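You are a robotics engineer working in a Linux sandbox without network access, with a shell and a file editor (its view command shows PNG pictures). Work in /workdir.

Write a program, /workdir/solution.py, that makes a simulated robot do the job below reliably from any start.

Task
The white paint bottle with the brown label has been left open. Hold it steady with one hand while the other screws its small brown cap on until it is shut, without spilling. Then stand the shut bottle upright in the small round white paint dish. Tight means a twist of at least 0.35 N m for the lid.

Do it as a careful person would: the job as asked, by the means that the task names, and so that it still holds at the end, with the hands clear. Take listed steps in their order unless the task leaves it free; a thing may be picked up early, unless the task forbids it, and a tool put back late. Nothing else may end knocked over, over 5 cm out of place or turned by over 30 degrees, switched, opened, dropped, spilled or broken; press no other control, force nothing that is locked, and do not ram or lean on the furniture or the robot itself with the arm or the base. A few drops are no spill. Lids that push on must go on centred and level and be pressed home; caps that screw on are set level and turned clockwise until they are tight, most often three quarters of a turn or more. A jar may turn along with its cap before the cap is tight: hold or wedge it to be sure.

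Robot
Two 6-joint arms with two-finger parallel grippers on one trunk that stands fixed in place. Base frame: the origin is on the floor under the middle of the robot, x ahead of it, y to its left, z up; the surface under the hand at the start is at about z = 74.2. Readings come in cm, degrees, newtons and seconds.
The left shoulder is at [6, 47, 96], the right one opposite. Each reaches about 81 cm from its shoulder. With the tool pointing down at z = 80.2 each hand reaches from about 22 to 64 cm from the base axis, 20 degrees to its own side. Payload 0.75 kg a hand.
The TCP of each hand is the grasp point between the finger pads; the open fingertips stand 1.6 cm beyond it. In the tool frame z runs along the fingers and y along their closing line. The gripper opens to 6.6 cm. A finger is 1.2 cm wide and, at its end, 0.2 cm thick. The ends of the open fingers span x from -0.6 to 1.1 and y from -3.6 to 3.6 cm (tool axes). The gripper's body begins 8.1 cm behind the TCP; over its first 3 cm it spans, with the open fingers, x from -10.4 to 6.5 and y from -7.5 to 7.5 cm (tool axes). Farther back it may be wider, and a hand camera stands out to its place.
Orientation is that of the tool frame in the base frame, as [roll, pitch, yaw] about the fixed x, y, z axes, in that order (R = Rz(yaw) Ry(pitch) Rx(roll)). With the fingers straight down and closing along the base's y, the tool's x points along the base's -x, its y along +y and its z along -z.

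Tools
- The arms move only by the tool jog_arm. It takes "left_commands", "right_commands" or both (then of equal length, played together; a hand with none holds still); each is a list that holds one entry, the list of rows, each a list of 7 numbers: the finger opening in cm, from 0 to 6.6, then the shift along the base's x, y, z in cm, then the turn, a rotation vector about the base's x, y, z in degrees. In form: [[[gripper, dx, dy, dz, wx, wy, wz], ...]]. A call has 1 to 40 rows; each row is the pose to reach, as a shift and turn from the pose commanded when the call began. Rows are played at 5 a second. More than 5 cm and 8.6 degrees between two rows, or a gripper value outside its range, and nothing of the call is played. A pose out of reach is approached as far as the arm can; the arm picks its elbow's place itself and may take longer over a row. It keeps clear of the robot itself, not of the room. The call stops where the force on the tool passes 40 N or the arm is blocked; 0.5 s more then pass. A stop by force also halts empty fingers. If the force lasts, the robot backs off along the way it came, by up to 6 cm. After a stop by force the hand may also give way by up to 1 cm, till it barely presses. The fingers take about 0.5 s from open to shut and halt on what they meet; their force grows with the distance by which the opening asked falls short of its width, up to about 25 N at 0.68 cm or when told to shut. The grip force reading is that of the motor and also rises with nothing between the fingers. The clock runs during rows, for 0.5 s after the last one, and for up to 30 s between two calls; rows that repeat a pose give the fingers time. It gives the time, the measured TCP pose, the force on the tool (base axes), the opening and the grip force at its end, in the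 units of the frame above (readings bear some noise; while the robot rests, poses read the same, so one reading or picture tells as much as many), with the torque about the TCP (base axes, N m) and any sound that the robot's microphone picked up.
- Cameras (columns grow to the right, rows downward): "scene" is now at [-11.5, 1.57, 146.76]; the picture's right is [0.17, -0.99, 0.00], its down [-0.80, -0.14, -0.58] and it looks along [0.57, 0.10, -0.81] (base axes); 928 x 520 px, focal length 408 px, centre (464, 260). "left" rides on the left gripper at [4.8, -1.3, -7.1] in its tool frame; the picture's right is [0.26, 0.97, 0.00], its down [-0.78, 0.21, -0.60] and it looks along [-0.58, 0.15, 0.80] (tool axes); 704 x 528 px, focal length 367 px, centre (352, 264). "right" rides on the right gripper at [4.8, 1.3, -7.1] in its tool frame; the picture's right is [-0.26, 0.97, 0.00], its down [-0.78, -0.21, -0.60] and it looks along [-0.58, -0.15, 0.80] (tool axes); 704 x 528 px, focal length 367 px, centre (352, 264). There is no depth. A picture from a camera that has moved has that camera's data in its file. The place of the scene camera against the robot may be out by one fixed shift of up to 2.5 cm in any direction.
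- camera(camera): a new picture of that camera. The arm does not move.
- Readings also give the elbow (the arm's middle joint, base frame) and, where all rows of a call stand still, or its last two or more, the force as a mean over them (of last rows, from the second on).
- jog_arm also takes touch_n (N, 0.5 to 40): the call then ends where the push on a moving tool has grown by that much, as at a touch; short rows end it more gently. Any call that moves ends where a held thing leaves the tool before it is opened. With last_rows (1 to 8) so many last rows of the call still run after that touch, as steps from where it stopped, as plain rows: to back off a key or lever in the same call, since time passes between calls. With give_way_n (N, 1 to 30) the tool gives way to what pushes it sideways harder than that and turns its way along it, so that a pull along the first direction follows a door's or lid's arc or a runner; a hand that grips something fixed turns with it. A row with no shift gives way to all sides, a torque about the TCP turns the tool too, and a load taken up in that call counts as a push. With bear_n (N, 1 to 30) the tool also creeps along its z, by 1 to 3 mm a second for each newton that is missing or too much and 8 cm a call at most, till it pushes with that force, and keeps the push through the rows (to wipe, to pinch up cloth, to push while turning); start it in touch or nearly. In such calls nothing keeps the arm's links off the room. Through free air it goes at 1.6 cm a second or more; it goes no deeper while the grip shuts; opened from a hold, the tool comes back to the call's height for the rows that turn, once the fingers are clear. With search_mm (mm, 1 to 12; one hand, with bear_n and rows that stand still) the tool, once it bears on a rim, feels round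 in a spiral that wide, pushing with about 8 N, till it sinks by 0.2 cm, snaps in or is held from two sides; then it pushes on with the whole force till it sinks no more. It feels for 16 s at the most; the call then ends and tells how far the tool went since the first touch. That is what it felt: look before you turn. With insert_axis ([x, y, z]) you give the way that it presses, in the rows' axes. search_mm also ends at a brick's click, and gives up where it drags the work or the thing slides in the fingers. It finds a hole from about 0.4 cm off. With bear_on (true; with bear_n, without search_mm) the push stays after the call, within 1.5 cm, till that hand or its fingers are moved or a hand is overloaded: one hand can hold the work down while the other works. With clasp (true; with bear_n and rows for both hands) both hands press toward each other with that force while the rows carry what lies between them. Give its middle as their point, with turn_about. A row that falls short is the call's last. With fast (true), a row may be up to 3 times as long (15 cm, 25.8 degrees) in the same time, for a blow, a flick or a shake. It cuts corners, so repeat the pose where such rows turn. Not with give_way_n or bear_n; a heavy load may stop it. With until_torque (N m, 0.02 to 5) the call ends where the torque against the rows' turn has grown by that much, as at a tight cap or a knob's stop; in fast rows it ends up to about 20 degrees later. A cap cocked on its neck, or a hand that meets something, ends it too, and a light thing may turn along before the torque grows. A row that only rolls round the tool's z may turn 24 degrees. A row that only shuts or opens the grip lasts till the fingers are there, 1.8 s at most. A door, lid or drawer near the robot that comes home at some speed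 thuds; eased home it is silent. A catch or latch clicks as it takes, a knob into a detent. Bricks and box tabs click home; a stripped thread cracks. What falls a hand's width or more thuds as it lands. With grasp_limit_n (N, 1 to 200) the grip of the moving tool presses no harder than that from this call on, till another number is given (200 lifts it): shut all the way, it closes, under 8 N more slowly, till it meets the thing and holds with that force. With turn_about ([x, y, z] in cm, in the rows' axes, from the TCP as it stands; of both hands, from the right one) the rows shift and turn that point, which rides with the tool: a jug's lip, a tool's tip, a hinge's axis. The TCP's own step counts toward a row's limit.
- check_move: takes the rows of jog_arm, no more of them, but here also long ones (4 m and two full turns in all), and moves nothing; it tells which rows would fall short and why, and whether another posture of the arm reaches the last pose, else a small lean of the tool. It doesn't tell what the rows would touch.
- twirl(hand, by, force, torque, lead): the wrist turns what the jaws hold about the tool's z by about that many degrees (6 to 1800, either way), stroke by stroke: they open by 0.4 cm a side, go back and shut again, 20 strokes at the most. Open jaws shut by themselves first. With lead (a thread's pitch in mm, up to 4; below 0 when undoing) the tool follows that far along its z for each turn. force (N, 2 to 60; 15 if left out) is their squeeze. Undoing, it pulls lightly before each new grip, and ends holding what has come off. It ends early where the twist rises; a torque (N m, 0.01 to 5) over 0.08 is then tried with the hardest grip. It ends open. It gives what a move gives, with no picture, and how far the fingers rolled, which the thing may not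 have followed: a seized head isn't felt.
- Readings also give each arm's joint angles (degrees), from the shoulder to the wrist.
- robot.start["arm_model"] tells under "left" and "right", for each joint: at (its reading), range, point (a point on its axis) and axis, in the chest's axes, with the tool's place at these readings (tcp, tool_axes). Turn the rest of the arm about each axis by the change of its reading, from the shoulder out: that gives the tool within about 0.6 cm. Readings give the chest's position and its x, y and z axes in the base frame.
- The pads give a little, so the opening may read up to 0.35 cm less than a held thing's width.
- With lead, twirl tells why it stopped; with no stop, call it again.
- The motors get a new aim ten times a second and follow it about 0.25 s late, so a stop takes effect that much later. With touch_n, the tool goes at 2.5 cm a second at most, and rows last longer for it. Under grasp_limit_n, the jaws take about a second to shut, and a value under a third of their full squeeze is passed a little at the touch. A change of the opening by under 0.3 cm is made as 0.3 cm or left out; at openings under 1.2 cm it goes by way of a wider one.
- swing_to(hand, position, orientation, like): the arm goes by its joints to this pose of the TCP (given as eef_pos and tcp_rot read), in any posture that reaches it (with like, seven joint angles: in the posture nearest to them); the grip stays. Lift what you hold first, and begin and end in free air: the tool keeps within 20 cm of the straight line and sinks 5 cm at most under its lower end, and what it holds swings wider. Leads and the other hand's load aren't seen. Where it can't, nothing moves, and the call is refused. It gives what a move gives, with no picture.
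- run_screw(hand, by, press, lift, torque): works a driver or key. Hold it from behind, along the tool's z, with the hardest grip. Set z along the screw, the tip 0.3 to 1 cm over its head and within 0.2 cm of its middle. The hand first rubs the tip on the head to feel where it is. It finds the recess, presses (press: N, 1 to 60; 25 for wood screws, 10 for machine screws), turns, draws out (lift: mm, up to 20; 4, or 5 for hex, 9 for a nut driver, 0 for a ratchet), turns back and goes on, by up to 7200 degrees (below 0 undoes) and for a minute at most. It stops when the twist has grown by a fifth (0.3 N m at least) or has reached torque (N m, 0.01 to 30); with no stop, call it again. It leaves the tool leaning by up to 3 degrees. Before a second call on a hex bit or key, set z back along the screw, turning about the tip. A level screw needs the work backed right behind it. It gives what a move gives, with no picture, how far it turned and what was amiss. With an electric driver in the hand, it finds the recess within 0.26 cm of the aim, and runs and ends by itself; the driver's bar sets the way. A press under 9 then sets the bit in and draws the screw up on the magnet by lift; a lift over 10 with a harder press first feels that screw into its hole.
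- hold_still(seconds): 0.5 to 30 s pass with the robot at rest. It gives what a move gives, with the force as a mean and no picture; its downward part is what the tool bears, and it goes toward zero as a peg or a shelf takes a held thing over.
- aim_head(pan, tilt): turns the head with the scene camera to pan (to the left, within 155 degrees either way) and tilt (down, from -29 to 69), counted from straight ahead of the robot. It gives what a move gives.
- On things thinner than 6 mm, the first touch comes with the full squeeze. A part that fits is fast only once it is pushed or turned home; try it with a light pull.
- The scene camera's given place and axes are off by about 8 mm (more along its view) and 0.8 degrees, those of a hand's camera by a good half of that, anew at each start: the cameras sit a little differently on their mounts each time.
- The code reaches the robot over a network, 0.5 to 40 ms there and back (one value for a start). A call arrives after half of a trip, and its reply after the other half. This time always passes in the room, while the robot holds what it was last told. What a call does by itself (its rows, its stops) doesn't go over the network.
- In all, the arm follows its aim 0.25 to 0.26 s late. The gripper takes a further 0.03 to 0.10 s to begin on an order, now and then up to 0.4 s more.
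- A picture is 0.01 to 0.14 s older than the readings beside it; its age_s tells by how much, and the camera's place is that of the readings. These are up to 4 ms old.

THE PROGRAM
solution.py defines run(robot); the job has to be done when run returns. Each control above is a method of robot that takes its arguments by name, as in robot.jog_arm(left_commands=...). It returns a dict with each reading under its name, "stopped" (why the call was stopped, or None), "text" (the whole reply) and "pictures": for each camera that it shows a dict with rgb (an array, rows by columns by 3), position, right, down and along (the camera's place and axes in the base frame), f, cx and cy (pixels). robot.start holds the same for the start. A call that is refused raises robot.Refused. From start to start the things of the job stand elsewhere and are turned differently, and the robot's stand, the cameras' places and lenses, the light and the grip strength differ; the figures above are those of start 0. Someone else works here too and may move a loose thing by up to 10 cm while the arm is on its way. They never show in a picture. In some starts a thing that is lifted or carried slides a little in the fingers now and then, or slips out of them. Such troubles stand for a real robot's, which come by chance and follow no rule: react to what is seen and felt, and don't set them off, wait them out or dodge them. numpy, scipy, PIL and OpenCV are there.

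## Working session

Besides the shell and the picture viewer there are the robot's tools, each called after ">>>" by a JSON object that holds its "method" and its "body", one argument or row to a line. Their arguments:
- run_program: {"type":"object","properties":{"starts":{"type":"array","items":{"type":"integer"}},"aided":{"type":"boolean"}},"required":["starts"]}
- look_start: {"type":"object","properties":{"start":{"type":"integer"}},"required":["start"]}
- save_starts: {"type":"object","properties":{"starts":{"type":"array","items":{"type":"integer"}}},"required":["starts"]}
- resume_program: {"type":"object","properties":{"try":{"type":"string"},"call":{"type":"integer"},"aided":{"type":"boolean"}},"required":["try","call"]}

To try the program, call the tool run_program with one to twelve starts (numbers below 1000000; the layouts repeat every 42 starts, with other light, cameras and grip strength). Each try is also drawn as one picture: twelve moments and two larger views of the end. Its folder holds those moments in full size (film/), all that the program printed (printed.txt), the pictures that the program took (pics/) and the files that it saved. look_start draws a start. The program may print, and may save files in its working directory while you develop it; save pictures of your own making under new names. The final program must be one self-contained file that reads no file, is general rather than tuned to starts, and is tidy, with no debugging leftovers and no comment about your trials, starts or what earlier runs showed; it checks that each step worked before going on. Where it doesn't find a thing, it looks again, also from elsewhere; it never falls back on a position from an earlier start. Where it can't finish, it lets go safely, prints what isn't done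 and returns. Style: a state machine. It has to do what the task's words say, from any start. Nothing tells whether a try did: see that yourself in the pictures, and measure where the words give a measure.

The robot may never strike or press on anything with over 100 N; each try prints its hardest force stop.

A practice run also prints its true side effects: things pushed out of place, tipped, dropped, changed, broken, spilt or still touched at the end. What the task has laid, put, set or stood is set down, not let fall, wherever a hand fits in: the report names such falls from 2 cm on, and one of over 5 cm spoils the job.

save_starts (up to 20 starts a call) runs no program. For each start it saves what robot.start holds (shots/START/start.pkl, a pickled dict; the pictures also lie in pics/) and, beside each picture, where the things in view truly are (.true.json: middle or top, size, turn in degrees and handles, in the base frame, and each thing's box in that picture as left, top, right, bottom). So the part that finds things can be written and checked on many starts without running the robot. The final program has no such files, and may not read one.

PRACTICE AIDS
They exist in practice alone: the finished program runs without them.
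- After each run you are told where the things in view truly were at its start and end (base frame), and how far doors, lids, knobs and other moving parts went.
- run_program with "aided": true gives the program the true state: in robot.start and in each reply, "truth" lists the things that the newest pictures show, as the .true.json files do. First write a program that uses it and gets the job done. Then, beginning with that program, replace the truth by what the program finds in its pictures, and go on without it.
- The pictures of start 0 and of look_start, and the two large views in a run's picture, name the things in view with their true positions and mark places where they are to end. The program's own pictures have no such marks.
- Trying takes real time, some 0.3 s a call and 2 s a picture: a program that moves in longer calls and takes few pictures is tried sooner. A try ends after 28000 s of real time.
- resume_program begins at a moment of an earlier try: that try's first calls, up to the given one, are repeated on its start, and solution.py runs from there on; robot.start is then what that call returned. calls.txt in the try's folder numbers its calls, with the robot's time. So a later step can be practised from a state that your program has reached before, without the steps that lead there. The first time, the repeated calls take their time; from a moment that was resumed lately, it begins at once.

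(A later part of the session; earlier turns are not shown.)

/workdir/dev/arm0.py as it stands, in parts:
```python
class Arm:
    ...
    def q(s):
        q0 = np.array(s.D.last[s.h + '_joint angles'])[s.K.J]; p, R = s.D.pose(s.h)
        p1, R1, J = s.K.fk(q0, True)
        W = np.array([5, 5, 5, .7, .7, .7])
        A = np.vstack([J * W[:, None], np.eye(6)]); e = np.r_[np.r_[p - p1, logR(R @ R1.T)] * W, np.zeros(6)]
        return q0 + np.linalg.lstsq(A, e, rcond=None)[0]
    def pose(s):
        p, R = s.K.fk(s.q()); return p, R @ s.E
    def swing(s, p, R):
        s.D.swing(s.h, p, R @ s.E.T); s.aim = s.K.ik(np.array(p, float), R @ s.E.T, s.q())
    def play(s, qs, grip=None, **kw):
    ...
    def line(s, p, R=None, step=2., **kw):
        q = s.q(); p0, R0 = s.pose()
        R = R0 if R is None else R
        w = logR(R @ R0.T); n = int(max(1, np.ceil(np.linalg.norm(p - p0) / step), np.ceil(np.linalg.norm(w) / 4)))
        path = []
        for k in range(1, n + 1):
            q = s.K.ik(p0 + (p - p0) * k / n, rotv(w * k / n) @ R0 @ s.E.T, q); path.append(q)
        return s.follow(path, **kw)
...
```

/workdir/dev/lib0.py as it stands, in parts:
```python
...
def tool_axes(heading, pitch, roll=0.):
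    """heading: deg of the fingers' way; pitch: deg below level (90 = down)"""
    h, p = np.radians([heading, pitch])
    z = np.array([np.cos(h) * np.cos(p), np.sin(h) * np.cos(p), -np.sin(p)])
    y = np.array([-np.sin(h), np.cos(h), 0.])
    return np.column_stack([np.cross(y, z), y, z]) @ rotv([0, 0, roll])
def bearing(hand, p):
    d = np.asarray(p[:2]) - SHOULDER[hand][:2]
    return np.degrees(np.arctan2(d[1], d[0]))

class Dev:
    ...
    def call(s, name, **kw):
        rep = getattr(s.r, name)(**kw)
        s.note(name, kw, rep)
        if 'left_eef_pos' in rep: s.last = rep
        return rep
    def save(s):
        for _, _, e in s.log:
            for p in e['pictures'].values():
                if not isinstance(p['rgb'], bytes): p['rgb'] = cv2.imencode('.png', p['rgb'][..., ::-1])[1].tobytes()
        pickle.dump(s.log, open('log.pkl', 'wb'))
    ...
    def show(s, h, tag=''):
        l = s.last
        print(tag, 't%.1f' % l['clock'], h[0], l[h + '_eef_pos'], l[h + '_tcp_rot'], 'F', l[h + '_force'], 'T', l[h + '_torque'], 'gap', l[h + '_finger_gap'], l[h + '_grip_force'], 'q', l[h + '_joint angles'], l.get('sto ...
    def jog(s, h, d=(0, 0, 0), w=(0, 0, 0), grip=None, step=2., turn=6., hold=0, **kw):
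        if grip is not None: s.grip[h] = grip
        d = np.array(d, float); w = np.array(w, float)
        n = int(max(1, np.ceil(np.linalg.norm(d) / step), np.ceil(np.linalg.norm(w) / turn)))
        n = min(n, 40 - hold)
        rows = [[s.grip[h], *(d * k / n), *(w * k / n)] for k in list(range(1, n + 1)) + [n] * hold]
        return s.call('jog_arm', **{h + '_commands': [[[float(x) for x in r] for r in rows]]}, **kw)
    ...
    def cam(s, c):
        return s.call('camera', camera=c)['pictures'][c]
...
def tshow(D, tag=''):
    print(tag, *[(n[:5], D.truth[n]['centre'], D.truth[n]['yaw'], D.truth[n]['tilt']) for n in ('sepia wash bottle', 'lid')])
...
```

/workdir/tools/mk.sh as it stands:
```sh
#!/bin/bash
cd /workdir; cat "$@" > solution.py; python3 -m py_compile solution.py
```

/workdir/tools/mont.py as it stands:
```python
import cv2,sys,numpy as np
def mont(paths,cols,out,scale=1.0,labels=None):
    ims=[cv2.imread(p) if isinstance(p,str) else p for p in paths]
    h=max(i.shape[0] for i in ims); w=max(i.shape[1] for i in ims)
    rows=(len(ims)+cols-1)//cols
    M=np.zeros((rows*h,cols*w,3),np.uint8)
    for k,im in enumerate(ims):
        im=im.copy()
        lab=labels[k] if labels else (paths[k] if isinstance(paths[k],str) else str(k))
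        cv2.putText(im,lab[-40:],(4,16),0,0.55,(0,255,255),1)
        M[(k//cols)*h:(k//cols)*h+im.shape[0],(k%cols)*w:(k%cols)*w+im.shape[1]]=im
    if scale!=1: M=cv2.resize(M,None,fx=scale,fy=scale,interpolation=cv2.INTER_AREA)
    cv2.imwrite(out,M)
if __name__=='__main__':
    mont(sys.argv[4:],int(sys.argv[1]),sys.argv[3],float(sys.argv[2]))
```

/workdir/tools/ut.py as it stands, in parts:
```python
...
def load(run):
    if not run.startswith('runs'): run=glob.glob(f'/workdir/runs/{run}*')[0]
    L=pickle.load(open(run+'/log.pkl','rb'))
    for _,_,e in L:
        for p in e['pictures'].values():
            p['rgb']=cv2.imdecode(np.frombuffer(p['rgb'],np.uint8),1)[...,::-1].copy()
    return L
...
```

>>> {"method": "resume_program", "body": {
  "try": "runs/007_start7",
  "call": 106,
  "aided": true
}}

```text
start 7: the program ran to its end; ended at 192 s after 19 calls; force stops 0; side effects: wash bottle is still touched; wash bottle/cap is still touched; picture: runs/008_start7/film.png
truly, at the start (base frame, cm): sepia wash bottle middle [57.1, -0.5, 82.6], turned 149.0 degrees; paint dish middle [28.1, -14.4, 75.4], turned -162.0 degrees; flatbed scanner scan button middle [40.4, -26.3, 83.5], slid to -0.0 (shut 0.0, open 0.2); lid middle [54.4, 9.2, 75.0], turned -45.0 degrees; scanner lid middle [67.8, -28.2, 85.0], turned to -0.0 degrees (shut 0.0, open 80.0)
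truly, at the end (base frame, cm): sepia wash bottle middle [40.0, -5.2, 82.9], turned 136.0 degrees; paint dish middle [28.1, -14.4, 75.4], turned -162.0 degrees; lid middle [40.0, -5.1, 91.0], turned 145.0 degrees; flatbed scanner scan button middle [40.4, -26.3, 83.5], slid to -0.0 (shut 0.0, open 0.2); scanner lid middle [67.8, -28.2, 85.0], turned to -0.0 degrees (shut 0.0, open 80.0)
truly, parts that move: flatbed scanner scan button slides from 0 (shut) to 2 (open) mm: -0 at the start, -0 to -0 on the way, -0 at the end; scanner lid turns from 0 (shut) to 80 (open) degrees: -0 at the start, -0 to -0 on the way, -0 at the end
d', [40.0, -5.0, 91.1], -163.0, 1)
[40.52, -5.91, 92.32] 117.0 F [3.5, 0.4, 3.4] T [-0.18, -0.11, 0.08] 3.23 [0.02, 0.26, -0.08]  ('sepia', [40.0, -5.2, 82.9], 136.0, 1) ('lid', [40.0, -5.0, 91.0], -174.0, 1)
[40.5, -5.88, 92.18] 126.6 F [15.9, 16.3, 10.0] T [-0.45, 0.15, 0.12] 3.23 [-0.49, -0.17, -0.11]  ('sepia', [40.0, -5.1, 82.7], 136.0, 1) ('lid', [40.0, -5.0, 90.9], 177.0, 1)
[40.48, -5.88, 92.16] 136.6 F [10.1, 8.9, 5.5] T [-0.12, -0.1, 0.08] 3.23 [0.17, 0.45, -0.03]  ('sepia', [40.0, -5.1, 82.7], 136.0, 1) ('lid', [40.1, -5.0, 90.8], 167.0, 1)
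[40.49, -5.88, 92.08] 146.3 F [15.2, 17.7, 9.3] T [-0.53, -0.02, 0.09] 3.23 [-0.37, -0.04, -0.12]  ('sepia', [40.0, -5.1, 82.7], 136.0, 1) ('lid', [40.1, -5.0, 90.8], 157.0, 1)
[40.49, -5.88, 92.03] 156.5 F [15.8, 16.8, 10.1] T [-0.55, 0.0, 0.06] 3.23 [-0.34, -0.04, -0.13]  ('sepia', [40.0, -5.1, 82.7], 136.0, 1) ('lid', [40.1, -5.0, 90.7], 147.0, 1)
clock: 191.7
left_eef_pos: [40.13, -5.03, 84.78]
left_tcp_rot: [108.9, 88.5, 51.6]
left_force: [-0.3, 0.2, -2.2]
left_torque: [0.19, 0.16, -0.03]
left_finger_gap: 5.78
left_grip_force: 32.1
left_joint...8.5, 51.6]
left_force: [-0.3, 0.2, -2.2]
left_torque: [0.19, 0.16, -0.03]
left_finger_gap: 5.78
left_grip_force: 32.1
left_joint angles: [56.5, 50.1, 0.0, 99.0, -0.8, -58.5, -1.1]
left_elbow: [20.8, 24.6, 110.69]
right_eef_pos: [40.28, -6.07, 91.97]
right_tcp_rot: [-178.7, 2.2, 54.1]
right_force: [-11.9, -11.6, 0.2]
right_torque: [0.12, -0.45, 0.07]
right_finger_gap: 3.27
right_grip_force: 23.0
right_joint angles: [49.6, 41.4, 0.0, 53.7, 1.2, 87.2, 175.4]
right_elbow: [21.71, -28.5, 114.61]
chest position: [0.01, -0.01, 96.0]
chest axes: [[1.0, 0.0, 0.0], [0.0, 1.0, 0.0], [0.0, 0.0, 1.0]]
head pan, tilt: [-8.3, 45.4]
fingers rolled: 3.0
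strokes: 3
stopped: the arm has no room for the strokes
dict_keys(['stopped', 'text', 'clock', 'left_eef_pos', 'left_tcp_rot', 'left_force', 'left_torque', 'left_finger_gap', 'left_grip_force', 'left_joint angles', 'left_elbow', 'right_eef_pos', 'right_tcp_rot', 'right_force', 'right_torque', 'right_finger_gap', 'right_grip_force', 'right_joint angles', 'right_elbow', 'chest position', 'chest axes', 'head pan, tilt', 'fingers rolled', 'strokes', 'truth', 'pictures'])
 ('sepia', [40.0, -5.2, 82.9], 136.0, 1) ('lid', [40.0, -5.1, 91.0], 145.0, 1)
 t191.7 r [40.28, -6.07, 91.97] [-178.7, 2.2, 54.1] F [-11.9, -11.6, 0.2] T [0.12, -0.45, 0.07] gap 3.27 23.0 q [49.6, 41.4, 0.0, 53.7, 1.2, 87.2, 175.4] the arm has no room for the strokes
```

```bash
cd /workdir && head -3 runs/008_start7/printed.txt | cut -c1-200; cat > dev/e5.py <<'E'
B = 'sepia wash bottle'
def body(D):
    for k in range(5):
        r = D.call('twirl', hand='right', by=180, force=25, torque=.5, lead=3); print(r['fingers rolled'], r['strokes'], r['stopped'], {k: r[k] for k in r if 'right' not in k and 'left' not in k and k not in ('text', 'truth', 'pictures')}); tshow(D); D.show('right'); D.show('left')
        D.cam('left')
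        if r['stopped']: break
    D.cam('right')
E
tools/mk.sh dev/lib0.py dev/arm0.py dev/e5.py
```

```text
True
[40.22, -5.79, 92.46] 7.8 F [-0.8, -0.8, 3.9] T [-0.28, 0.07, -0.02] 3.23 [0.08, 0.0, -0.05]  ('sepia', [39.8, -5.3, 82.9], 135.0, 1) ('lid', [39.6, -5.3, 91.1], -64.0, 1)
[40.28, -5.8, 92.45] 17.4 F [-14.2, -17.9, -5.4] T [0.26, -0.42, 0.09] 3.23 [0.32, 0.23, 0.05]  ('sepia', [39.8, -5.3, 82.9], 135.0, 1) ('lid', [39.7, -5.2, 91.1], -73.0, 1)
```

>>> {"method": "resume_program", "body": {
  "try": "runs/007_start7",
  "call": 106,
  "aided": true
}}

```text
start 7: the program ran to its end; ended at 183 s after 3 calls; force stops 0; side effects: wash bottle is still touched; wash bottle/cap is still touched; picture: runs/009_start7/film.png
truly, at the start (base frame, cm): sepia wash bottle middle [57.1, -0.5, 82.6], turned 149.0 degrees; paint dish middle [28.1, -14.4, 75.4], turned -162.0 degrees; flatbed scanner scan button middle [40.4, -26.3, 83.5], slid to -0.0 (shut 0.0, open 0.2); lid middle [54.4, 9.2, 75.0], turned -45.0 degrees; scanner lid middle [67.8, -28.2, 85.0], turned to -0.0 degrees (shut 0.0, open 80.0)
truly, at the end (base frame, cm): sepia wash bottle middle [39.9, -5.2, 82.9], turned 135.0 degrees; paint dish middle [28.1, -14.4, 75.4], turned -162.0 degrees; lid middle [40.0, -5.3, 91.0], turned 146.0 degrees; flatbed scanner scan button middle [40.4, -26.3, 83.5], slid to -0.0 (shut 0.0, open 0.2); scanner lid middle [67.8, -28.2, 85.0], turned to -0.0 degrees (shut 0.0, open 80.0)
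truly, parts that move: flatbed scanner scan button slides from 0 (shut) to 2 (open) mm: -0 at the start, -0 to -0 on the way, -0 at the end; scanner lid turns from 0 (shut) to 80 (open) degrees: -0 at the start, -0 to -0 on the way, -0 at the end
153.0 5 the arm has no room for the strokes {'stopped': 'the arm has no room for the strokes', 'clock': 183.0, 'chest position': [0.01, -0.01, 96.0], 'chest axes': [[1.0, 0.0, 0.0], [0.0, 1.0, 0.0], [0.0, 0.0, 1.0]], 'head pan, tilt': [-8.3, 45.4], 'fingers rolled': 153.0, 'strokes': 5}
 ('sepia', [39.9, -5.2, 82.9], 135.0, 1) ('lid', [40.0, -5.3, 91.0], 146.0, 1)
 t183.0 r [40.43, -5.9, 92.0] [179.8, 2.1, 54.9] F [-0.8, 0.4, -0.5] T [-0.1, -0.2, -0.07] gap 3.27 22.4 q [50.2, 41.8, 0.0, 52.9, -0.4, 87.3, 175.2] the arm has no room for the strokes
 t183.0 l [40.07, -5.06, 84.8] [110.3, 88.4, 53.0] F [0.8, 1.3, -2.4] T [0.07, 0.12, 0.01] gap 5.78 32.9 q [56.6, 50.0, 0.0, 99.0, -0.8, -58.4, -1.2] the arm has no room for the strokes
```

```bash
cd /workdir && cat > dev/e5.py <<'E'
B = 'sepia wash bottle'
def body(D):
    def sh(tag):
        l = D.last; print(tag, 't%.0f' % l['clock'], l['right_eef_pos'], l['right_joint angles'][6], 'F', l['right_force'], 'T', l['right_torque'], l['right_finger_gap'], l['left_torque'], l['stopped'], end=' '); tshow(D)
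    def roll(a, dz=0, **kw):
        z = D.pose('right')[1][:, 2]
        return D.jog('right', (0, 0, dz), z * a, turn=8, **kw)
    for k in range(4):
        for j in range(4):
            r = roll(35, -.03, until_torque=.5); sh('turn')
            if r['stopped']: break
        D.cam('left')
        if r['stopped']: print(r['text'][-300:]); break
        D.jog('right', grip=4.2, hold=2); sh('open')
        r = roll(-D.last['right_joint angles'][6]); sh('back'); print(r["right joints allow a turn about the tool's z of"])
        D.jog('right', grip=0, hold=3); sh('shut')
    for j in range(5):
        r = roll(5); sh('more')
    D.cam('right'); D.cam('left')
E
tools/mk.sh dev/lib0.py dev/arm0.py dev/e5.py; sed -i 's/s.grip = {h: robot.start\[h + .\_finger_gap.\] for h in SHOULDER}/s.grip = {h: (robot.start[h + "_finger_gap"] if robot.start[h + "_grip_force"] < 5 else 0.) for h in SHOULDER}/' dev/lib0.py; grep -n 's.grip = ' dev/lib0.py; tools/mk.sh dev/lib0.py dev/arm0.py dev/e5.py
```

```text
27:        s.grip = {h: (robot.start[h + "_finger_gap"] if robot.start[h + "_grip_force"] < 5 else 0.) for h in SHOULDER}
```

>>> {"method": "resume_program", "body": {
  "try": "runs/007_start7",
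  "call": 106,
  "aided": true
}}

```text
start 7: the program ran to its end; ended at 184 s after 25 calls; force stops 0; side effects: wash bottle is still touched; wash bottle/cap is still touched; picture: runs/010_start7/film.png
truly, at the start (base frame, cm): sepia wash bottle middle [57.1, -0.5, 82.6], turned 149.0 degrees; paint dish middle [28.1, -14.4, 75.4], turned -162.0 degrees; flatbed scanner scan button middle [40.4, -26.3, 83.5], slid to -0.0 (shut 0.0, open 0.2); lid middle [54.4, 9.2, 75.0], turned -45.0 degrees; scanner lid middle [67.8, -28.2, 85.0], turned to -0.0 degrees (shut 0.0, open 80.0)
truly, at the end (base frame, cm): sepia wash bottle middle [40.0, -5.1, 82.8], turned 135.0 degrees; paint dish middle [28.1, -14.4, 75.4], turned -162.0 degrees; lid middle [39.8, -4.7, 90.8], turned 26.0 degrees; flatbed scanner scan button middle [40.4, -26.3, 83.5], slid to -0.0 (shut 0.0, open 0.2); scanner lid middle [67.8, -28.2, 85.0], turned to -0.0 degrees (shut 0.0, open 80.0)
truly, parts that move: flatbed scanner scan button slides from 0 (shut) to 2 (open) mm: -0 at the start, -0 to -0 on the way, -0 at the end; scanner lid turns from 0 (shut) to 80 (open) degrees: -0 at the start, -0 to -0 on the way, -0 at the end
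 91.0], 88.0, 6)
turn t170 [39.97, -5.25, 92.48] 104.3 F [7.6, 13.5, 7.4] T [0.01, 0.25, 0.13] 3.23 [-0.46, 0.01, -0.23] None  ('sepia', [39.8, -5.6, 83.0], 136.0, 5) ('lid', [39.6, -4.9, 91.0], 53.0, 5)
turn t172 [39.97, -5.47, 92.49] 137.2 F [1.8, 0.7, 3.9] T [-0.33, 0.42, 0.68] 3.23 [-0.16, -0.08, -0.53] None  ('sepia', [39.7, -5.5, 83.0], 135.0, 3) ('lid', [39.5, -5.2, 91.0], 26.0, 3)
open t173 [40.06, -5.59, 92.46] 139.7 F [0.0, 0.2, 3.3] T [-0.23, 0.22, 0.06] 4.22 [0.05, -0.06, -0.06] None  ('sepia', [39.8, -5.5, 83.0], 135.0, 3) ('lid', [39.6, -5.2, 90.9], 27.0, 3)
back t178 [40.13, -5.74, 92.45] 0.5 F [-7.1, -7.6, -0.1] T [-0.16, 0.16, -0.02] 4.22 [0.04, -0.07, -0.1] None  ('sepia', [39.8, -5.5, 83.0], 135.0, 3) ('lid', [39.6, -5.1, 90.9], 27.0, 3)
[170.0, -170.0]
shut t179 [40.14, -5.71, 92.43] 0.2 F [4.2, 6.3, 5.1] T [-0.37, 0.23, -0.1] 3.23 [-0.17, -0.13, -0.08] None  ('sepia', [39.8, -5.4, 83.0], 136.0, 2) ('lid', [39.7, -5.1, 90.9], 27.0, 2)
turn t180 [39.97, -5.62, 92.41] 4.2 F [-5.6, -5.8, -0.2] T [-0.12, 0.04, -0.63] 3.23 [-0.27, -0.19, 0.42] stopped in row 3 (right hand): the torque grew by the amount asked; the commanded pose is now the measured one  ('sepia', [39.7, -5.3, 82.9], 136.0, 3) ('lid', [39.6, -5.0, 90.9], 28.0, 3)
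t joints allow a turn about the tool's z of: [170.0, -170.0]
chest position: [0.01, -0.01, 96.0]
chest axes: [[1.0, 0.0, 0.0], [0.0, 1.0, 0.0], [0.0, 0.0, 1.0]]
head pan, tilt: [-8.3, 45.4]
stopped in row 3 (right hand): the torque grew by the amount asked; the commanded pose is now the measured one
more t181 [39.96, -5.62, 92.33] 4.9 F [7.7, 9.3, 5.4] T [-0.25, 0.37, 0.45] 3.23 [-0.32, -0.17, -0.36] None  ('sepia', [39.8, -5.3, 82.9], 136.0, 3) ('lid', [39.6, -5.0, 90.8], 27.0, 3)
more t182 [39.89, -5.63, 92.34] 9.0 F [-18.5, -22.6, -2.3] T [0.35, -0.12, 0.73] 3.27 [0.11, 0.22, -0.59] None  ('sepia', [39.7, -5.3, 82.9], 135.0, 3) ('lid', [39.6, -5.0, 90.8], 26.0, 3)
more t182 [39.84, -5.6, 92.33] 14.1 F [-2.3, -2.4, -0.7] T [-0.15, 0.36, 0.67] 3.23 [-0.04, -0.09, -0.61] None  ('sepia', [39.8, -5.2, 82.8], 135.0, 3) ('lid', [39.7, -4.9, 90.8], 26.0, 3)
more t183 [39.74, -5.51, 92.3] 20.0 F [8.4, 12.2, 5.0] T [-0.4, 0.45, 0.42] 3.2 [-0.29, -0.22, -0.5] None  ('sepia', [39.9, -5.2, 82.8], 135.0, 4) ('lid', [39.7, -4.7, 90.8], 26.0, 4)
more t184 [39.67, -5.48, 92.28] 25.0 F [3.7, 6.4, 3.2] T [-0.24, 0.45, 0.37] 3.14 [-0.18, -0.13, -0.39] None  ('sepia', [40.0, -5.1, 82.8], 135.0, 4) ('lid', [39.8, -4.7, 90.8], 26.0, 4)
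```

```bash
cd /workdir && cat $(ls -d runs/* | tail -1)/printed.txt | sed 's/, / /g; s/  */ /g' | cut -c1-200 | head -22
```

```text
turn t153 [40.26 -5.86 92.29] 33.0 F [-15.7 -20.3 -6.0] T [0.42 -0.03 0.05] 3.27 [0.36 0.09 0.02] None ('sepia' [39.8 -5.3 82.9] 135.0 2) ('lid' [39.5 -5.3 91.1] -98.0 2)
turn t155 [40.26 -5.94 92.31] 68.1 F [-17.2 -22.4 -7.7] T [0.39 -0.19 0.07] 3.27 [0.3 0.11 0.0] None ('sepia' [39.8 -5.3 82.9] 135.0 2) ('lid' [39.5 -5.2 91.1] -133.0 2)
turn t156 [40.26 -5.9 92.3] 103.5 F [-13.7 -18.2 -4.4] T [0.26 0.0 0.06] 3.27 [0.22 -0.06 -0.1] None ('sepia' [40.0 -5.3 83.0] 136.0 3) ('lid' [39.7 -5.0 91.1] -168.0 3)
turn t158 [40.13 -5.82 92.31] 138.9 F [-18.5 -23.1 -8.3] T [0.51 -0.09 0.11] 3.27 [0.15 0.11 0.0] None ('sepia' [40.1 -5.3 83.0] 136.0 4) ('lid' [39.7 -4.9 91.1] 157.0 4)
open t160 [40.16 -5.78 92.24] 139.0 F [11.3 13.1 4.5] T [-0.25 0.34 0.03] 4.26 [-0.08 -0.09 0.06] None ('sepia' [40.1 -5.3 83.0] 136.0 4) ('lid' [39.7 -4.9 91.1] 157.0 4)
back t164 [40.12 -5.69 92.64] 0.1 F [-12.7 -15.8 -3.0] T [0.02 -0.09 -0.03] 4.26 [-0.08 -0.04 0.05] None ('sepia' [40.1 -5.3 83.0] 136.0 4) ('lid' [39.7 -4.9 91.1] 157.0 4)
[170.0 -170.0]
shut t166 [40.1 -5.65 92.64] 0.0 F [-11.6 -14.9 0.4] T [0.11 -0.08 0.01] 3.23 [-0.05 -0.05 -0.05] None ('sepia' [40.1 -5.3 83.0] 136.0 3) ('lid' [39.8 -5.0 91.1] 157.0 3)
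turn t167 [39.96 -5.51 92.54] 34.3 F [-16.3 -18.8 -0.8] T [0.56 -0.24 0.09] 3.23 [0.0 0.06 0.02] None ('sepia' [40.0 -5.4 83.0] 136.0 4) ('lid' [39.7 -4.9 91.0] 123.0 4)
turn t169 [39.88 -5.32 92.48] 69.5 F [7.3 12.5 7.1] T [0.06 0.32 0.08] 3.23 [-0.37 -0.04 -0.1] None ('sepia' [39.9 -5.5 83.0] 136.0 5) ('lid' [39.6 -4.8 91.0] 88.0 6)
turn t170 [39.97 -5.25 92.48] 104.3 F [7.6 13.5 7.4] T [0.01 0.25 0.13] 3.23 [-0.46 0.01 -0.23] None ('sepia' [39.8 -5.6 83.0] 136.0 5) ('lid' [39.6 -4.9 91.0] 53.0 5)
turn t172 [39.97 -5.47 92.49] 137.2 F [1.8 0.7 3.9] T [-0.33 0.42 0.68] 3.23 [-0.16 -0.08 -0.53] None ('sepia' [39.7 -5.5 83.0] 135.0 3) ('lid' [39.5 -5.2 91.0] 26.0 3)
open t173 [40.06 -5.59 92.46] 139.7 F [0.0 0.2 3.3] T [-0.23 0.22 0.06] 4.22 [0.05 -0.06 -0.06] None ('sepia' [39.8 -5.5 83.0] 135.0 3) ('lid' [39.6 -5.2 90.9] 27.0 3)
back t178 [40.13 -5.74 92.45] 0.5 F [-7.1 -7.6 -0.1] T [-0.16 0.16 -0.02] 4.22 [0.04 -0.07 -0.1] None ('sepia' [39.8 -5.5 83.0] 135.0 3) ('lid' [39.6 -5.1 90.9] 27.0 3)
[170.0 -170.0]
shut t179 [40.14 -5.71 92.43] 0.2 F [4.2 6.3 5.1] T [-0.37 0.23 -0.1] 3.23 [-0.17 -0.13 -0.08] None ('sepia' [39.8 -5.4 83.0] 136.0 2) ('lid' [39.7 -5.1 90.9] 27.0 2)
turn t180 [39.97 -5.62 92.41] 4.2 F [-5.6 -5.8 -0.2] T [-0.12 0.04 -0.63] 3.23 [-0.27 -0.19 0.42] stopped in row 3 (right hand): the torque grew by the amount asked; the commanded pose is now the meas
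t joints allow a turn about the tool's z of: [170.0 -170.0]
chest position: [0.01 -0.01 96.0]
chest axes: [[1.0 0.0 0.0] [0.0 1.0 0.0] [0.0 0.0 1.0]]
head pan tilt: [-8.3 45.4]
stopped in row 3 (right hand): the torque grew by the amount asked; the commanded pose is now the measured one
```

```bash
cd /workdir && cat > dev/e6.py <<'E'
def body(D):
    L, A = Arm(D, 'left'), Arm(D, 'right')
    L.swing((25, 30, 105), tool_axes(bearing('left', (25, 30)), 90))
    p = np.array([39., -7, 97]); A.swing(p, tool_axes(bearing('right', p), 90))
    q0 = A.aim.copy(); out = []
    amp = np.array([1, 2.5, 1.5, 1, 1, 1.])
    tri = np.r_[np.arange(0, 20), np.arange(20, -20, -1), np.arange(-20, 21)] / 20
    for sg in ([1, 1, -1, 1, 1, 1], ):
        for t in tri:
            A.play([q0 + amp * t * sg] * 2); out.append(np.r_[A.aim, A.q()])
    for j in range(6):
        for t in [0, 1, 1, .5, 0, -.5, -1, -1, -.5, 0, .5, 1]:
            d = np.zeros(6); d[j] = amp[j] * t
            A.play([q0 + d] * 3); out.append(np.r_[A.aim, A.q()])
    np.save('out.npy', np.array(out) - np.r_[q0, q0])
E
tools/mk.sh dev/lib0.py dev/arm0.py dev/e6.py; python3 -c "import matplotlib; print(matplotlib.__version__)"
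```

```text
Traceback (most recent call last):
  File "<string>", line 1, in <module>
    import matplotlib; print(matplotlib.__version__)
    ^^^^^^^^^^^^^^^^^
ModuleNotFoundError: No module named 'matplotlib'
```

>>> {"method": "run_program", "body": {
  "starts": [7]
}}

```text
start 7: the program ran to its end; ended at 174 s after 175 calls; force stops 0; side effects: none; picture: runs/011_start7/film.png
truly, at the start (base frame, cm): sepia wash bottle middle [57.1, -0.5, 82.6], turned 149.0 degrees; paint dish middle [28.1, -14.4, 75.4], turned -162.0 degrees; flatbed scanner scan button middle [40.4, -26.3, 83.5], slid to -0.0 (shut 0.0, open 0.2); lid middle [54.4, 9.2, 75.0], turned -45.0 degrees; scanner lid middle [67.8, -28.2, 85.0], turned to -0.0 degrees (shut 0.0, open 80.0)
truly, at the end (base frame, cm): sepia wash bottle middle [57.1, -0.5, 82.6], turned 149.0 degrees; paint dish middle [28.1, -14.4, 75.4], turned -162.0 degrees; flatbed scanner scan button middle [40.4, -26.3, 83.5], slid to -0.0 (shut 0.0, open 0.2); lid middle [54.4, 9.2, 75.0], turned -45.0 degrees; scanner lid middle [67.8, -28.2, 85.0], turned to -0.0 degrees (shut 0.0, open 80.0)
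truly, parts that move: flatbed scanner scan button slides from 0 (shut) to 2 (open) mm: -0 at the start, -0 to -0 on the way, -0 at the end; scanner lid turns from 0 (shut) to 80 (open) degrees: -0 at the start, -0 to -0 on the way, -0 at the end
```

```bash
cd /workdir && cat > tools/plot.py <<'E'
import numpy as np,cv2
from mont import mont
def plot(series,title='',w=600,h=400):
    im=np.full((h,w,3),255,np.uint8)
    X=np.concatenate([s[0] for s in series]); Y=np.concatenate([s[1] for s in series])
    x0,x1,y0,y1=X.min(),X.max(),Y.min(),Y.max()
    f=lambda x,y:(int(40+(w-50)*(x-x0)/(x1-x0+1e-9)),int(h-25-(h-45)*(y-y0)/(y1-y0+1e-9)))
    for v in np.linspace(x0,x1,6): cv2.line(im,f(v,y0),f(v,y1),(225,)*3); cv2.putText(im,'%.2f'%v,(f(v,y0)[0]-20,h-8),0,.4,(0,0,0))
    for v in np.linspace(y0,y1,6): cv2.line(im,f(x0,v),f(x1,v),(225,)*3); cv2.putText(im,'%.2f'%v,(0,f(x0,v)[1]),0,.4,(0,0,0))
    for (x,y),c in zip(series,[(255,0,0),(0,0,255),(0,160,0),(160,0,160),(0,140,200),(0,0,0)]*5):
        P=[f(a,b) for a,b in zip(x,y)]
        for a,b in zip(P,P[1:]): cv2.line(im,a,b,c,1,cv2.LINE_AA)
        for a in P: cv2.circle(im,a,2,c,-1)
    cv2.putText(im,title,(200,14),0,.5,(0,0,0))
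    return im
E
cat > tools/t4.py <<'E'
from plot import *
o=np.load('/workdir/runs/011_start7/out.npy'); n=101
mont([plot([(o[:n,j],o[:n,6+j]),(o[n+12*j:n+12*j+12,j],o[n+12*j:n+12*j+12,6+j])],'joint %d'%j) for j in range(6)],3,'/workdir/view/a.png',labels=['']*6)
np.set_printoptions(precision=2,suppress=True,linewidth=200)
print(o[n+12:n+36,6:])
E
python3 tools/t4.py
```

```text
[[ 0.19  2.33 -0.13 -0.1   0.34  0.04]
 [ 0.13  2.88 -0.06 -0.09  0.26  0.02]
 [ 0.12  2.88  0.02 -0.1   0.22  0.02]
 [ 0.1   2.91  0.03 -0.11  0.12  0.01]
 [ 0.12  2.71  0.05 -0.1   0.24  0.02]
 [ 0.13  1.63  0.04 -0.1   0.27  0.02]
 [ 0.09  0.26  0.01 -0.01  0.33  0.01]
 [ 0.08  0.21  0.02 -0.01  0.3   0.01]
 [ 0.12  0.18  0.01 -0.1   0.21  0.02]
 [ 0.09  0.58 -0.05 -0.    0.24  0.04]
 [ 0.05  1.55  0.02 -0.19  0.14  0.03]
 [ 0.03  2.87 -0.04 -0.1   0.37  0.02]
 [ 0.06  2.9  -0.5  -0.08  0.8   0.03]
 [ 0.02  2.66  0.85 -0.1   0.57  0.02]
 [ 0.03  2.61  0.92 -0.09  0.52  0.02]
 [ 0.06  2.62  0.73  0.02  0.52  0.03]
 [ 0.04  2.6  -0.17  0.01  0.53  0.03]
 [ 0.05  2.59 -0.25 -0.09  0.46 -0.07]
 [ 0.06  2.6  -1.13 -0.09  0.46  0.  ]
 [ 0.05  2.55 -1.19 -0.1   0.44 -0.  ]
 [ 0.09  2.47 -0.87 -0.07  0.43  0.04]
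 [ 0.07  2.42 -0.55 -0.08  0.33  0.03]
 [ 0.08  2.34  0.49 -0.07  0.23  0.04]
 [ 0.06  2.27  1.22 -0.08  0.15  0.03]]
```

View /workdir/view/a.png

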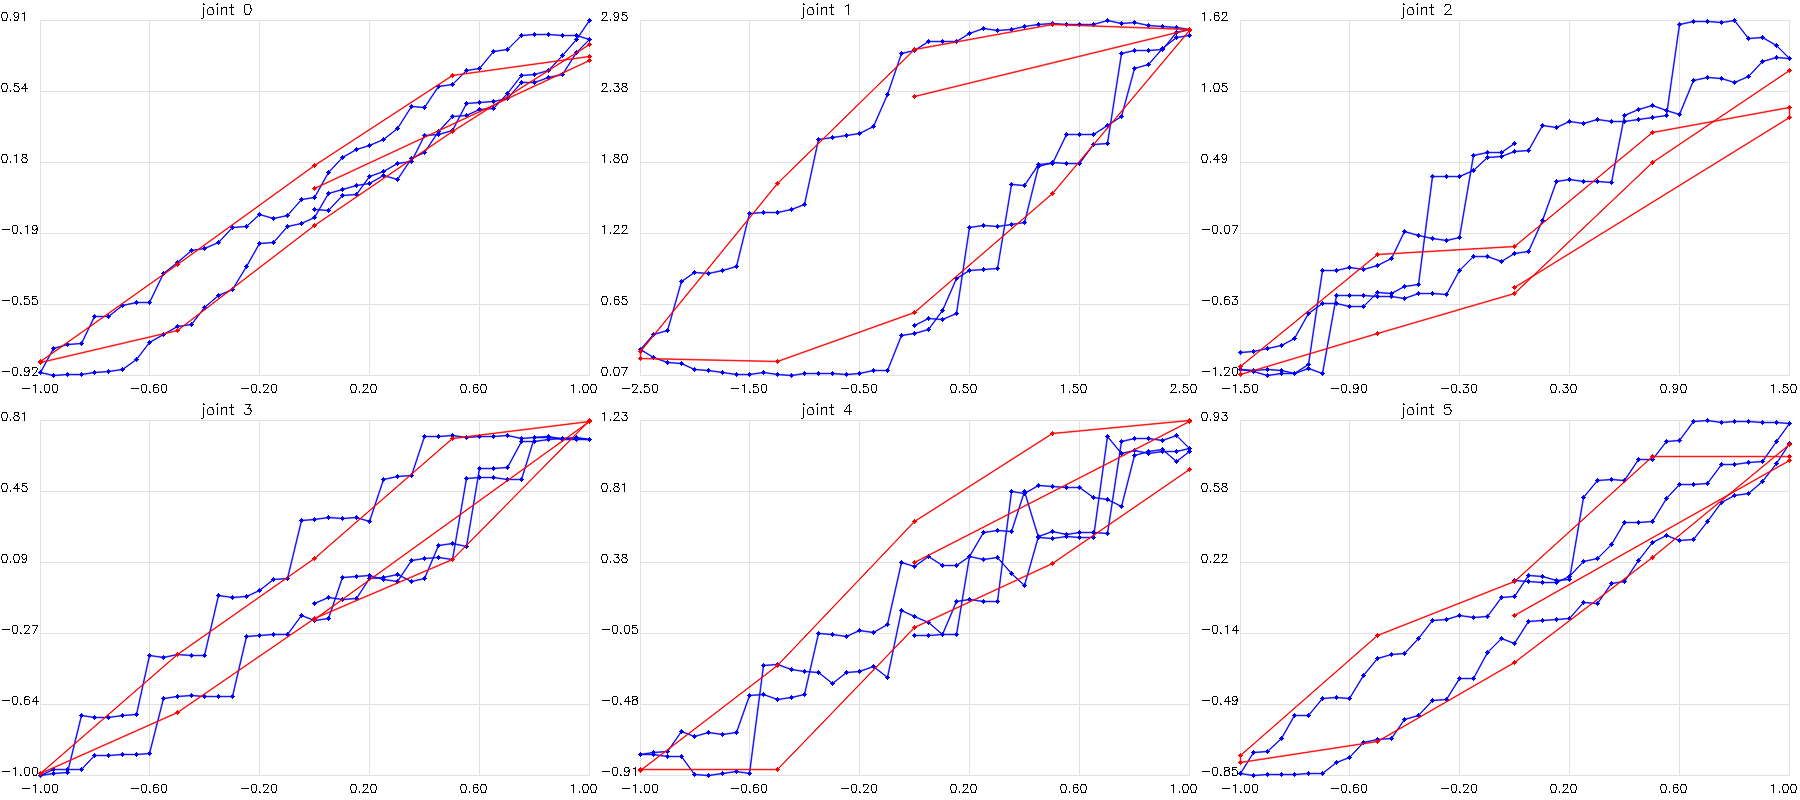

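```bash
cd /workdir && cat > tools/t4.py <<'E'
from ut import *
o=np.load('/workdir/runs/011_start7/out.npy'); n=101
L=load('011'); E=[e for n_,kw,e in L if n_=='jog_arm']
for i in range(30,62): print(i,np.diff(o[:,6:],axis=0)[i-1],o[i,6:]-o[i,:6],E[i]['right_force'],E[i]['right_torque'],round(E[i]['clock']-E[i-1]['clock'],1))
E
python3 tools/t4.py
```

```text
30 [-0.07  0.01 -0.01  0.01 -0.01 -0.09] [0.07 1.67 0.18 0.23 0.02 0.24] [1.2, 2.0, -1.7] [0.22, -0.09, -0.06] 0.9
31 [-0.01 -0.01 -0.   -0.    0.01 -0.  ] [0.11 1.79 0.1  0.28 0.07 0.28] [1.4, 3.4, -2.7] [0.38, -0.19, -0.04] 0.9
32 [-0.11 -0.02 -0.02 -0.    0.28 -0.1 ] [0.06 1.9  0.01 0.33 0.4  0.23] [-6.6, -7.1, -5.9] [0.38, -0.22, -0.04] 0.9
33 [ 0.01 -0.03  0.04 -0.2  -0.24  0.  ] [ 0.11  2.   -0.03  0.18  0.21  0.28] [12.5, 15.4, 3.7] [-0.31, 0.4, -0.05] 0.9
34 [-0.11 -0.    0.   -0.01  0.   -0.  ] [ 0.05  2.12 -0.1   0.22  0.27  0.33] [8.6, 12.0, 2.2] [-0.09, 0.17, -0.02] 0.9
35 [-0.06  0.01 -0.01 -0.01 -0.01 -0.09] [ 0.04  2.26 -0.18  0.26  0.3   0.29] [8.9, 12.5, 1.1] [-0.1, 0.17, -0.07] 0.9
36 [-0.03 -0.05  0.19 -0.22 -0.14 -0.41] [ 0.06  2.34 -0.06  0.09  0.21 -0.07] [8.7, 10.8, 0.4] [-0.04, 0.18, 0.06] 0.9
37 [-0.02 -0.06  0.11  0.02 -0.06 -0.01] [ 0.09  2.41 -0.03  0.16  0.2  -0.02] [16.2, 20.8, 3.8] [-0.26, 0.29, 0.03] 0.9
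38 [-0.04 -0.    0.01 -0.01  0.    0.02] [ 0.1   2.53 -0.1   0.21  0.26  0.04] [8.0, 10.9, -0.2] [0.1, 0.05, -0.02] 0.9
39 [-0.08  0.   -0.04  0.01  0.06  0.01] [ 0.07  2.66 -0.22  0.27  0.36  0.1 ] [3.5, 5.6, -3.7] [0.36, -0.21, -0.04] 0.9
40 [-0.13 -0.08  0.06 -0.01 -0.06 -0.11] [-0.    2.7  -0.24  0.3   0.35  0.04] [17.0, 22.4, 3.8] [-0.36, 0.24, -0.04] 0.9
41 [-0.01 -0.02  0.02 -0.    0.02 -0.  ] [ 0.04  2.81 -0.3   0.35  0.42  0.09] [16.1, 21.4, 3.1] [-0.32, 0.24, -0.05] 0.9
42 [-0.08 -0.33  0.25 -0.29 -0.37 -0.09] [ 0.    2.6  -0.12  0.11  0.1   0.05] [18.3, 23.1, 4.1] [-0.29, 0.36, 0.01] 0.9
43 [-0.02 -0.26  0.31 -0.01 -0.05 -0.01] [0.04 2.46 0.11 0.15 0.1  0.09] [17.2, 21.7, 3.8] [-0.26, 0.33, -0.02] 0.9
44 [ 0.02 -0.05  0.01 -0.06  0.01  0.01] [0.11 2.54 0.05 0.14 0.17 0.15] [15.5, 19.5, 2.6] [-0.1, 0.26, -0.08] 0.9
45 [-0.06 -0.02 -0.02 -0.03 -0.04 -0.02] [ 0.1   2.64 -0.04  0.16  0.18  0.18] [9.4, 11.6, -0.7] [0.07, 0.03, -0.03] 0.9
46 [-0.01 -0.02  0.   -0.    0.02 -0.  ] [ 0.14  2.75 -0.11  0.21  0.24  0.23] [9.5, 10.9, -1.0] [0.1, 0.08, -0.06] 0.9
47 [-0.08 -0.02 -0.01  0.01  0.01 -0.09] [ 0.11  2.86 -0.2   0.27  0.3   0.18] [6.7, 9.0, -2.6] [0.16, -0.04, -0.04] 0.9
48 [-0.03 -0.53  0.53 -0.3  -0.37 -0.08] [ 0.13  2.46  0.26  0.01 -0.02  0.16] [18.8, 22.1, 4.9] [-0.29, 0.39, -0.04] 0.9
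49 [-0.01 -0.04  0.05 -0.   -0.02 -0.  ] [0.18 2.54 0.23 0.06 0.01 0.21] [14.3, 18.4, 2.0] [-0.13, 0.22, -0.05] 0.9
50 [-0.06 -0.03  0.03  0.   -0.01 -0.02] [0.16 2.64 0.19 0.11 0.05 0.24] [8.0, 12.1, -0.4] [0.02, 0.1, -0.05] 0.9
51 [-0.06  0.01 -0.04 -0.01  0.03 -0.09] [0.16 2.77 0.08 0.15 0.13 0.2 ] [3.9, 5.5, -4.9] [0.33, -0.21, -0.03] 0.9
52 [-0.15 -0.01 -0.03  0.01 -0.01 -0.12] [ 0.06  2.88 -0.03  0.21  0.17  0.13] [10.3, 14.9, -0.8] [0.21, -0.05, -0.07] 0.9
53 [-0.   -0.43  0.27 -0.3  -0.22  0.  ] [ 0.11  2.58  0.16 -0.04 -0.    0.19] [17.4, 22.0, 5.1] [-0.3, 0.36, 0.0] 0.9
54 [-0.01 -0.03  0.02 -0.   -0.01 -0.  ] [0.14 2.67 0.11 0.01 0.03 0.23] [13.0, 16.4, 0.3] [-0.03, 0.15, -0.02] 0.9
55 [-0.06 -0.03 -0.   -0.01  0.02 -0.09] [0.14 2.77 0.03 0.05 0.1  0.2 ] [8.8, 10.8, -1.2] [0.17, -0.03, -0.03] 1.0
56 [-0.    0.01 -0.04 -0.   -0.03 -0.  ] [ 0.18  2.91 -0.08  0.1   0.12  0.25] [6.8, 10.5, -2.4] [0.24, -0.13, -0.03] 0.9
57 [-0.14 -0.07  0.05  0.01  0.03 -0.11] [ 0.1   2.96 -0.11  0.16  0.2   0.18] [9.2, 13.0, -1.5] [0.23, -0.08, -0.02] 1.0
58 [-0.01 -0.4   0.12 -0.29 -0.12 -0.07] [ 0.14  2.68 -0.06 -0.08  0.13  0.17] [14.6, 19.1, 2.4] [-0.23, 0.15, -0.06] 0.8
59 [-0.02 -0.03  0.03 -0.01 -0.01 -0.01] [ 0.17  2.78 -0.1  -0.04  0.18  0.21] [12.8, 18.2, 2.6] [-0.23, 0.11, -0.04] 0.9
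60 [-0.12 -0.12 -0.01 -0.01 -0.01 -0.11] [ 0.1   2.78 -0.19  0.    0.21  0.15] [11.6, 15.3, 0.0] [0.05, -0.12, -0.04] 0.9
61 [-0.01 -0.07  0.1   0.03  0.   -0.01] [ 0.03  2.59 -0.01 -0.02  0.17  0.1 ] [17.6, 21.5, 3.7] [-0.19, 0.05, -0.01] 1.0
```

```bash
cd /workdir && cat > dev/e6.py <<'E'
def body(D):
    L, A = Arm(D, 'left'), Arm(D, 'right')
    L.swing((25, 30, 105), tool_axes(bearing('left', (25, 30)), 90))
    p = np.array([39., -7, 97]); A.swing(p, tool_axes(bearing('right', p), 90))
    q0 = A.aim.copy(); out = []
    nud = np.array([0, 0, 0, 0, 0, 3.])
    for j in (2, 4):
        for mode in (0, 1, 2):
            d = np.zeros(6); d[j] = 1
            A.play([q0 - 2 * d] * 3); A.play([q0] * 3)
            for k in range(20):
                q = q0 + d * .06 * k
                A.play([[q, q], [q + nud, q, q], [q - 2 * d, q - 2 * d, q - d, q, q]][mode]); out.append(np.r_[A.aim, A.q()])
    np.save('out.npy', np.array(out) - np.r_[q0, q0])
E
tools/mk.sh dev/lib0.py dev/arm0.py dev/e6.py
cat > tools/t4.py <<'E'
from plot import *
import glob
o=np.load(sorted(glob.glob('/workdir/runs/*'))[-1]+'/out.npy').reshape(6,20,12)
mont([plot([(o[i,:,[2,4][i//3]],o[i,:,6+j]-o[i,0,6+j]) for j in ([2,4][i//3],1,[4,2][i//3])],'joint %d mode %d'%([2,4][i//3],i%3),h=330) for i in range(6)],3,'/workdir/view/a.png',labels=['']*6)
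E
```

```text
(no output)
```

>>> {"method": "run_program", "body": {
  "starts": [7],
  "aided": true
}}

```text
start 7: the program ran to its end; ended at 157 s after 134 calls; force stops 0; side effects: none; picture: runs/012_start7/film.png
truly, at the start (base frame, cm): sepia wash bottle middle [57.1, -0.5, 82.6], turned 149.0 degrees; paint dish middle [28.1, -14.4, 75.4], turned -162.0 degrees; flatbed scanner scan button middle [40.4, -26.3, 83.5], slid to -0.0 (shut 0.0, open 0.2); lid middle [54.4, 9.2, 75.0], turned -45.0 degrees; scanner lid middle [67.8, -28.2, 85.0], turned to -0.0 degrees (shut 0.0, open 80.0)
truly, at the end (base frame, cm): sepia wash bottle middle [57.1, -0.5, 82.6], turned 149.0 degrees; paint dish middle [28.1, -14.4, 75.4], turned -162.0 degrees; flatbed scanner scan button middle [40.4, -26.3, 83.5], slid to -0.0 (shut 0.0, open 0.2); lid middle [54.4, 9.2, 75.0], turned -45.0 degrees; scanner lid middle [67.8, -28.2, 85.0], turned to -0.0 degrees (shut 0.0, open 80.0)
truly, parts that move: flatbed scanner scan button slides from 0 (shut) to 2 (open) mm: -0 at the start, -0 to -0 on the way, -0 at the end; scanner lid turns from 0 (shut) to 80 (open) degrees: -0 at the start, -0 to -0 on the way, -0 at the end
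```

```bash
cd /workdir && python3 tools/t4.py
```

```text
(no output)
```

View /workdir/view/a.png

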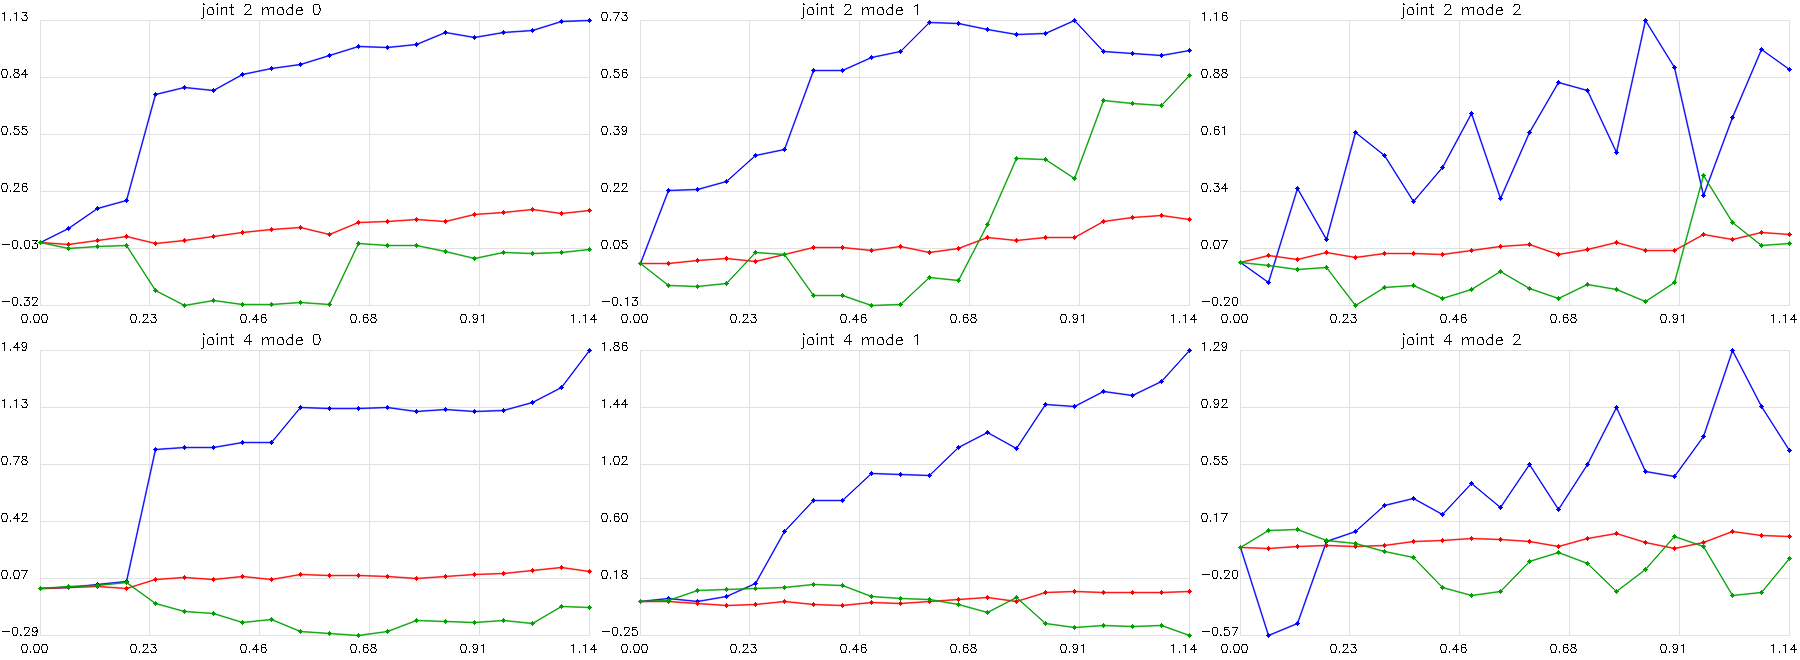

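```bash
cd /workdir && ls runs/007_start7/pics/*.png | xargs -n1 basename | tr '\n' ' '; P=runs/007_start7/pics; python3 tools/mont.py 4 0.7 view/a.png $(ls $P/*right.png | tail -9) $(ls $P/*left.png | tail -7 | sed -n '1p;3p;5p')
```

```text
000_left.png 000_right.png 000_scene.png 001_left.png 002_right.png 010_left.png 016_left.png 022_left.png 046_left.png 054_right.png 060_right.png 063_right.png 066_right.png 075_left.png 077_left.png 080_left.png 095_right.png 096_scene.png 106_right.png 107_left.png 114_right.png 115_left.png 122_right.png 123_left.png 129_right.png 130_left.png 131_scene.png 
```

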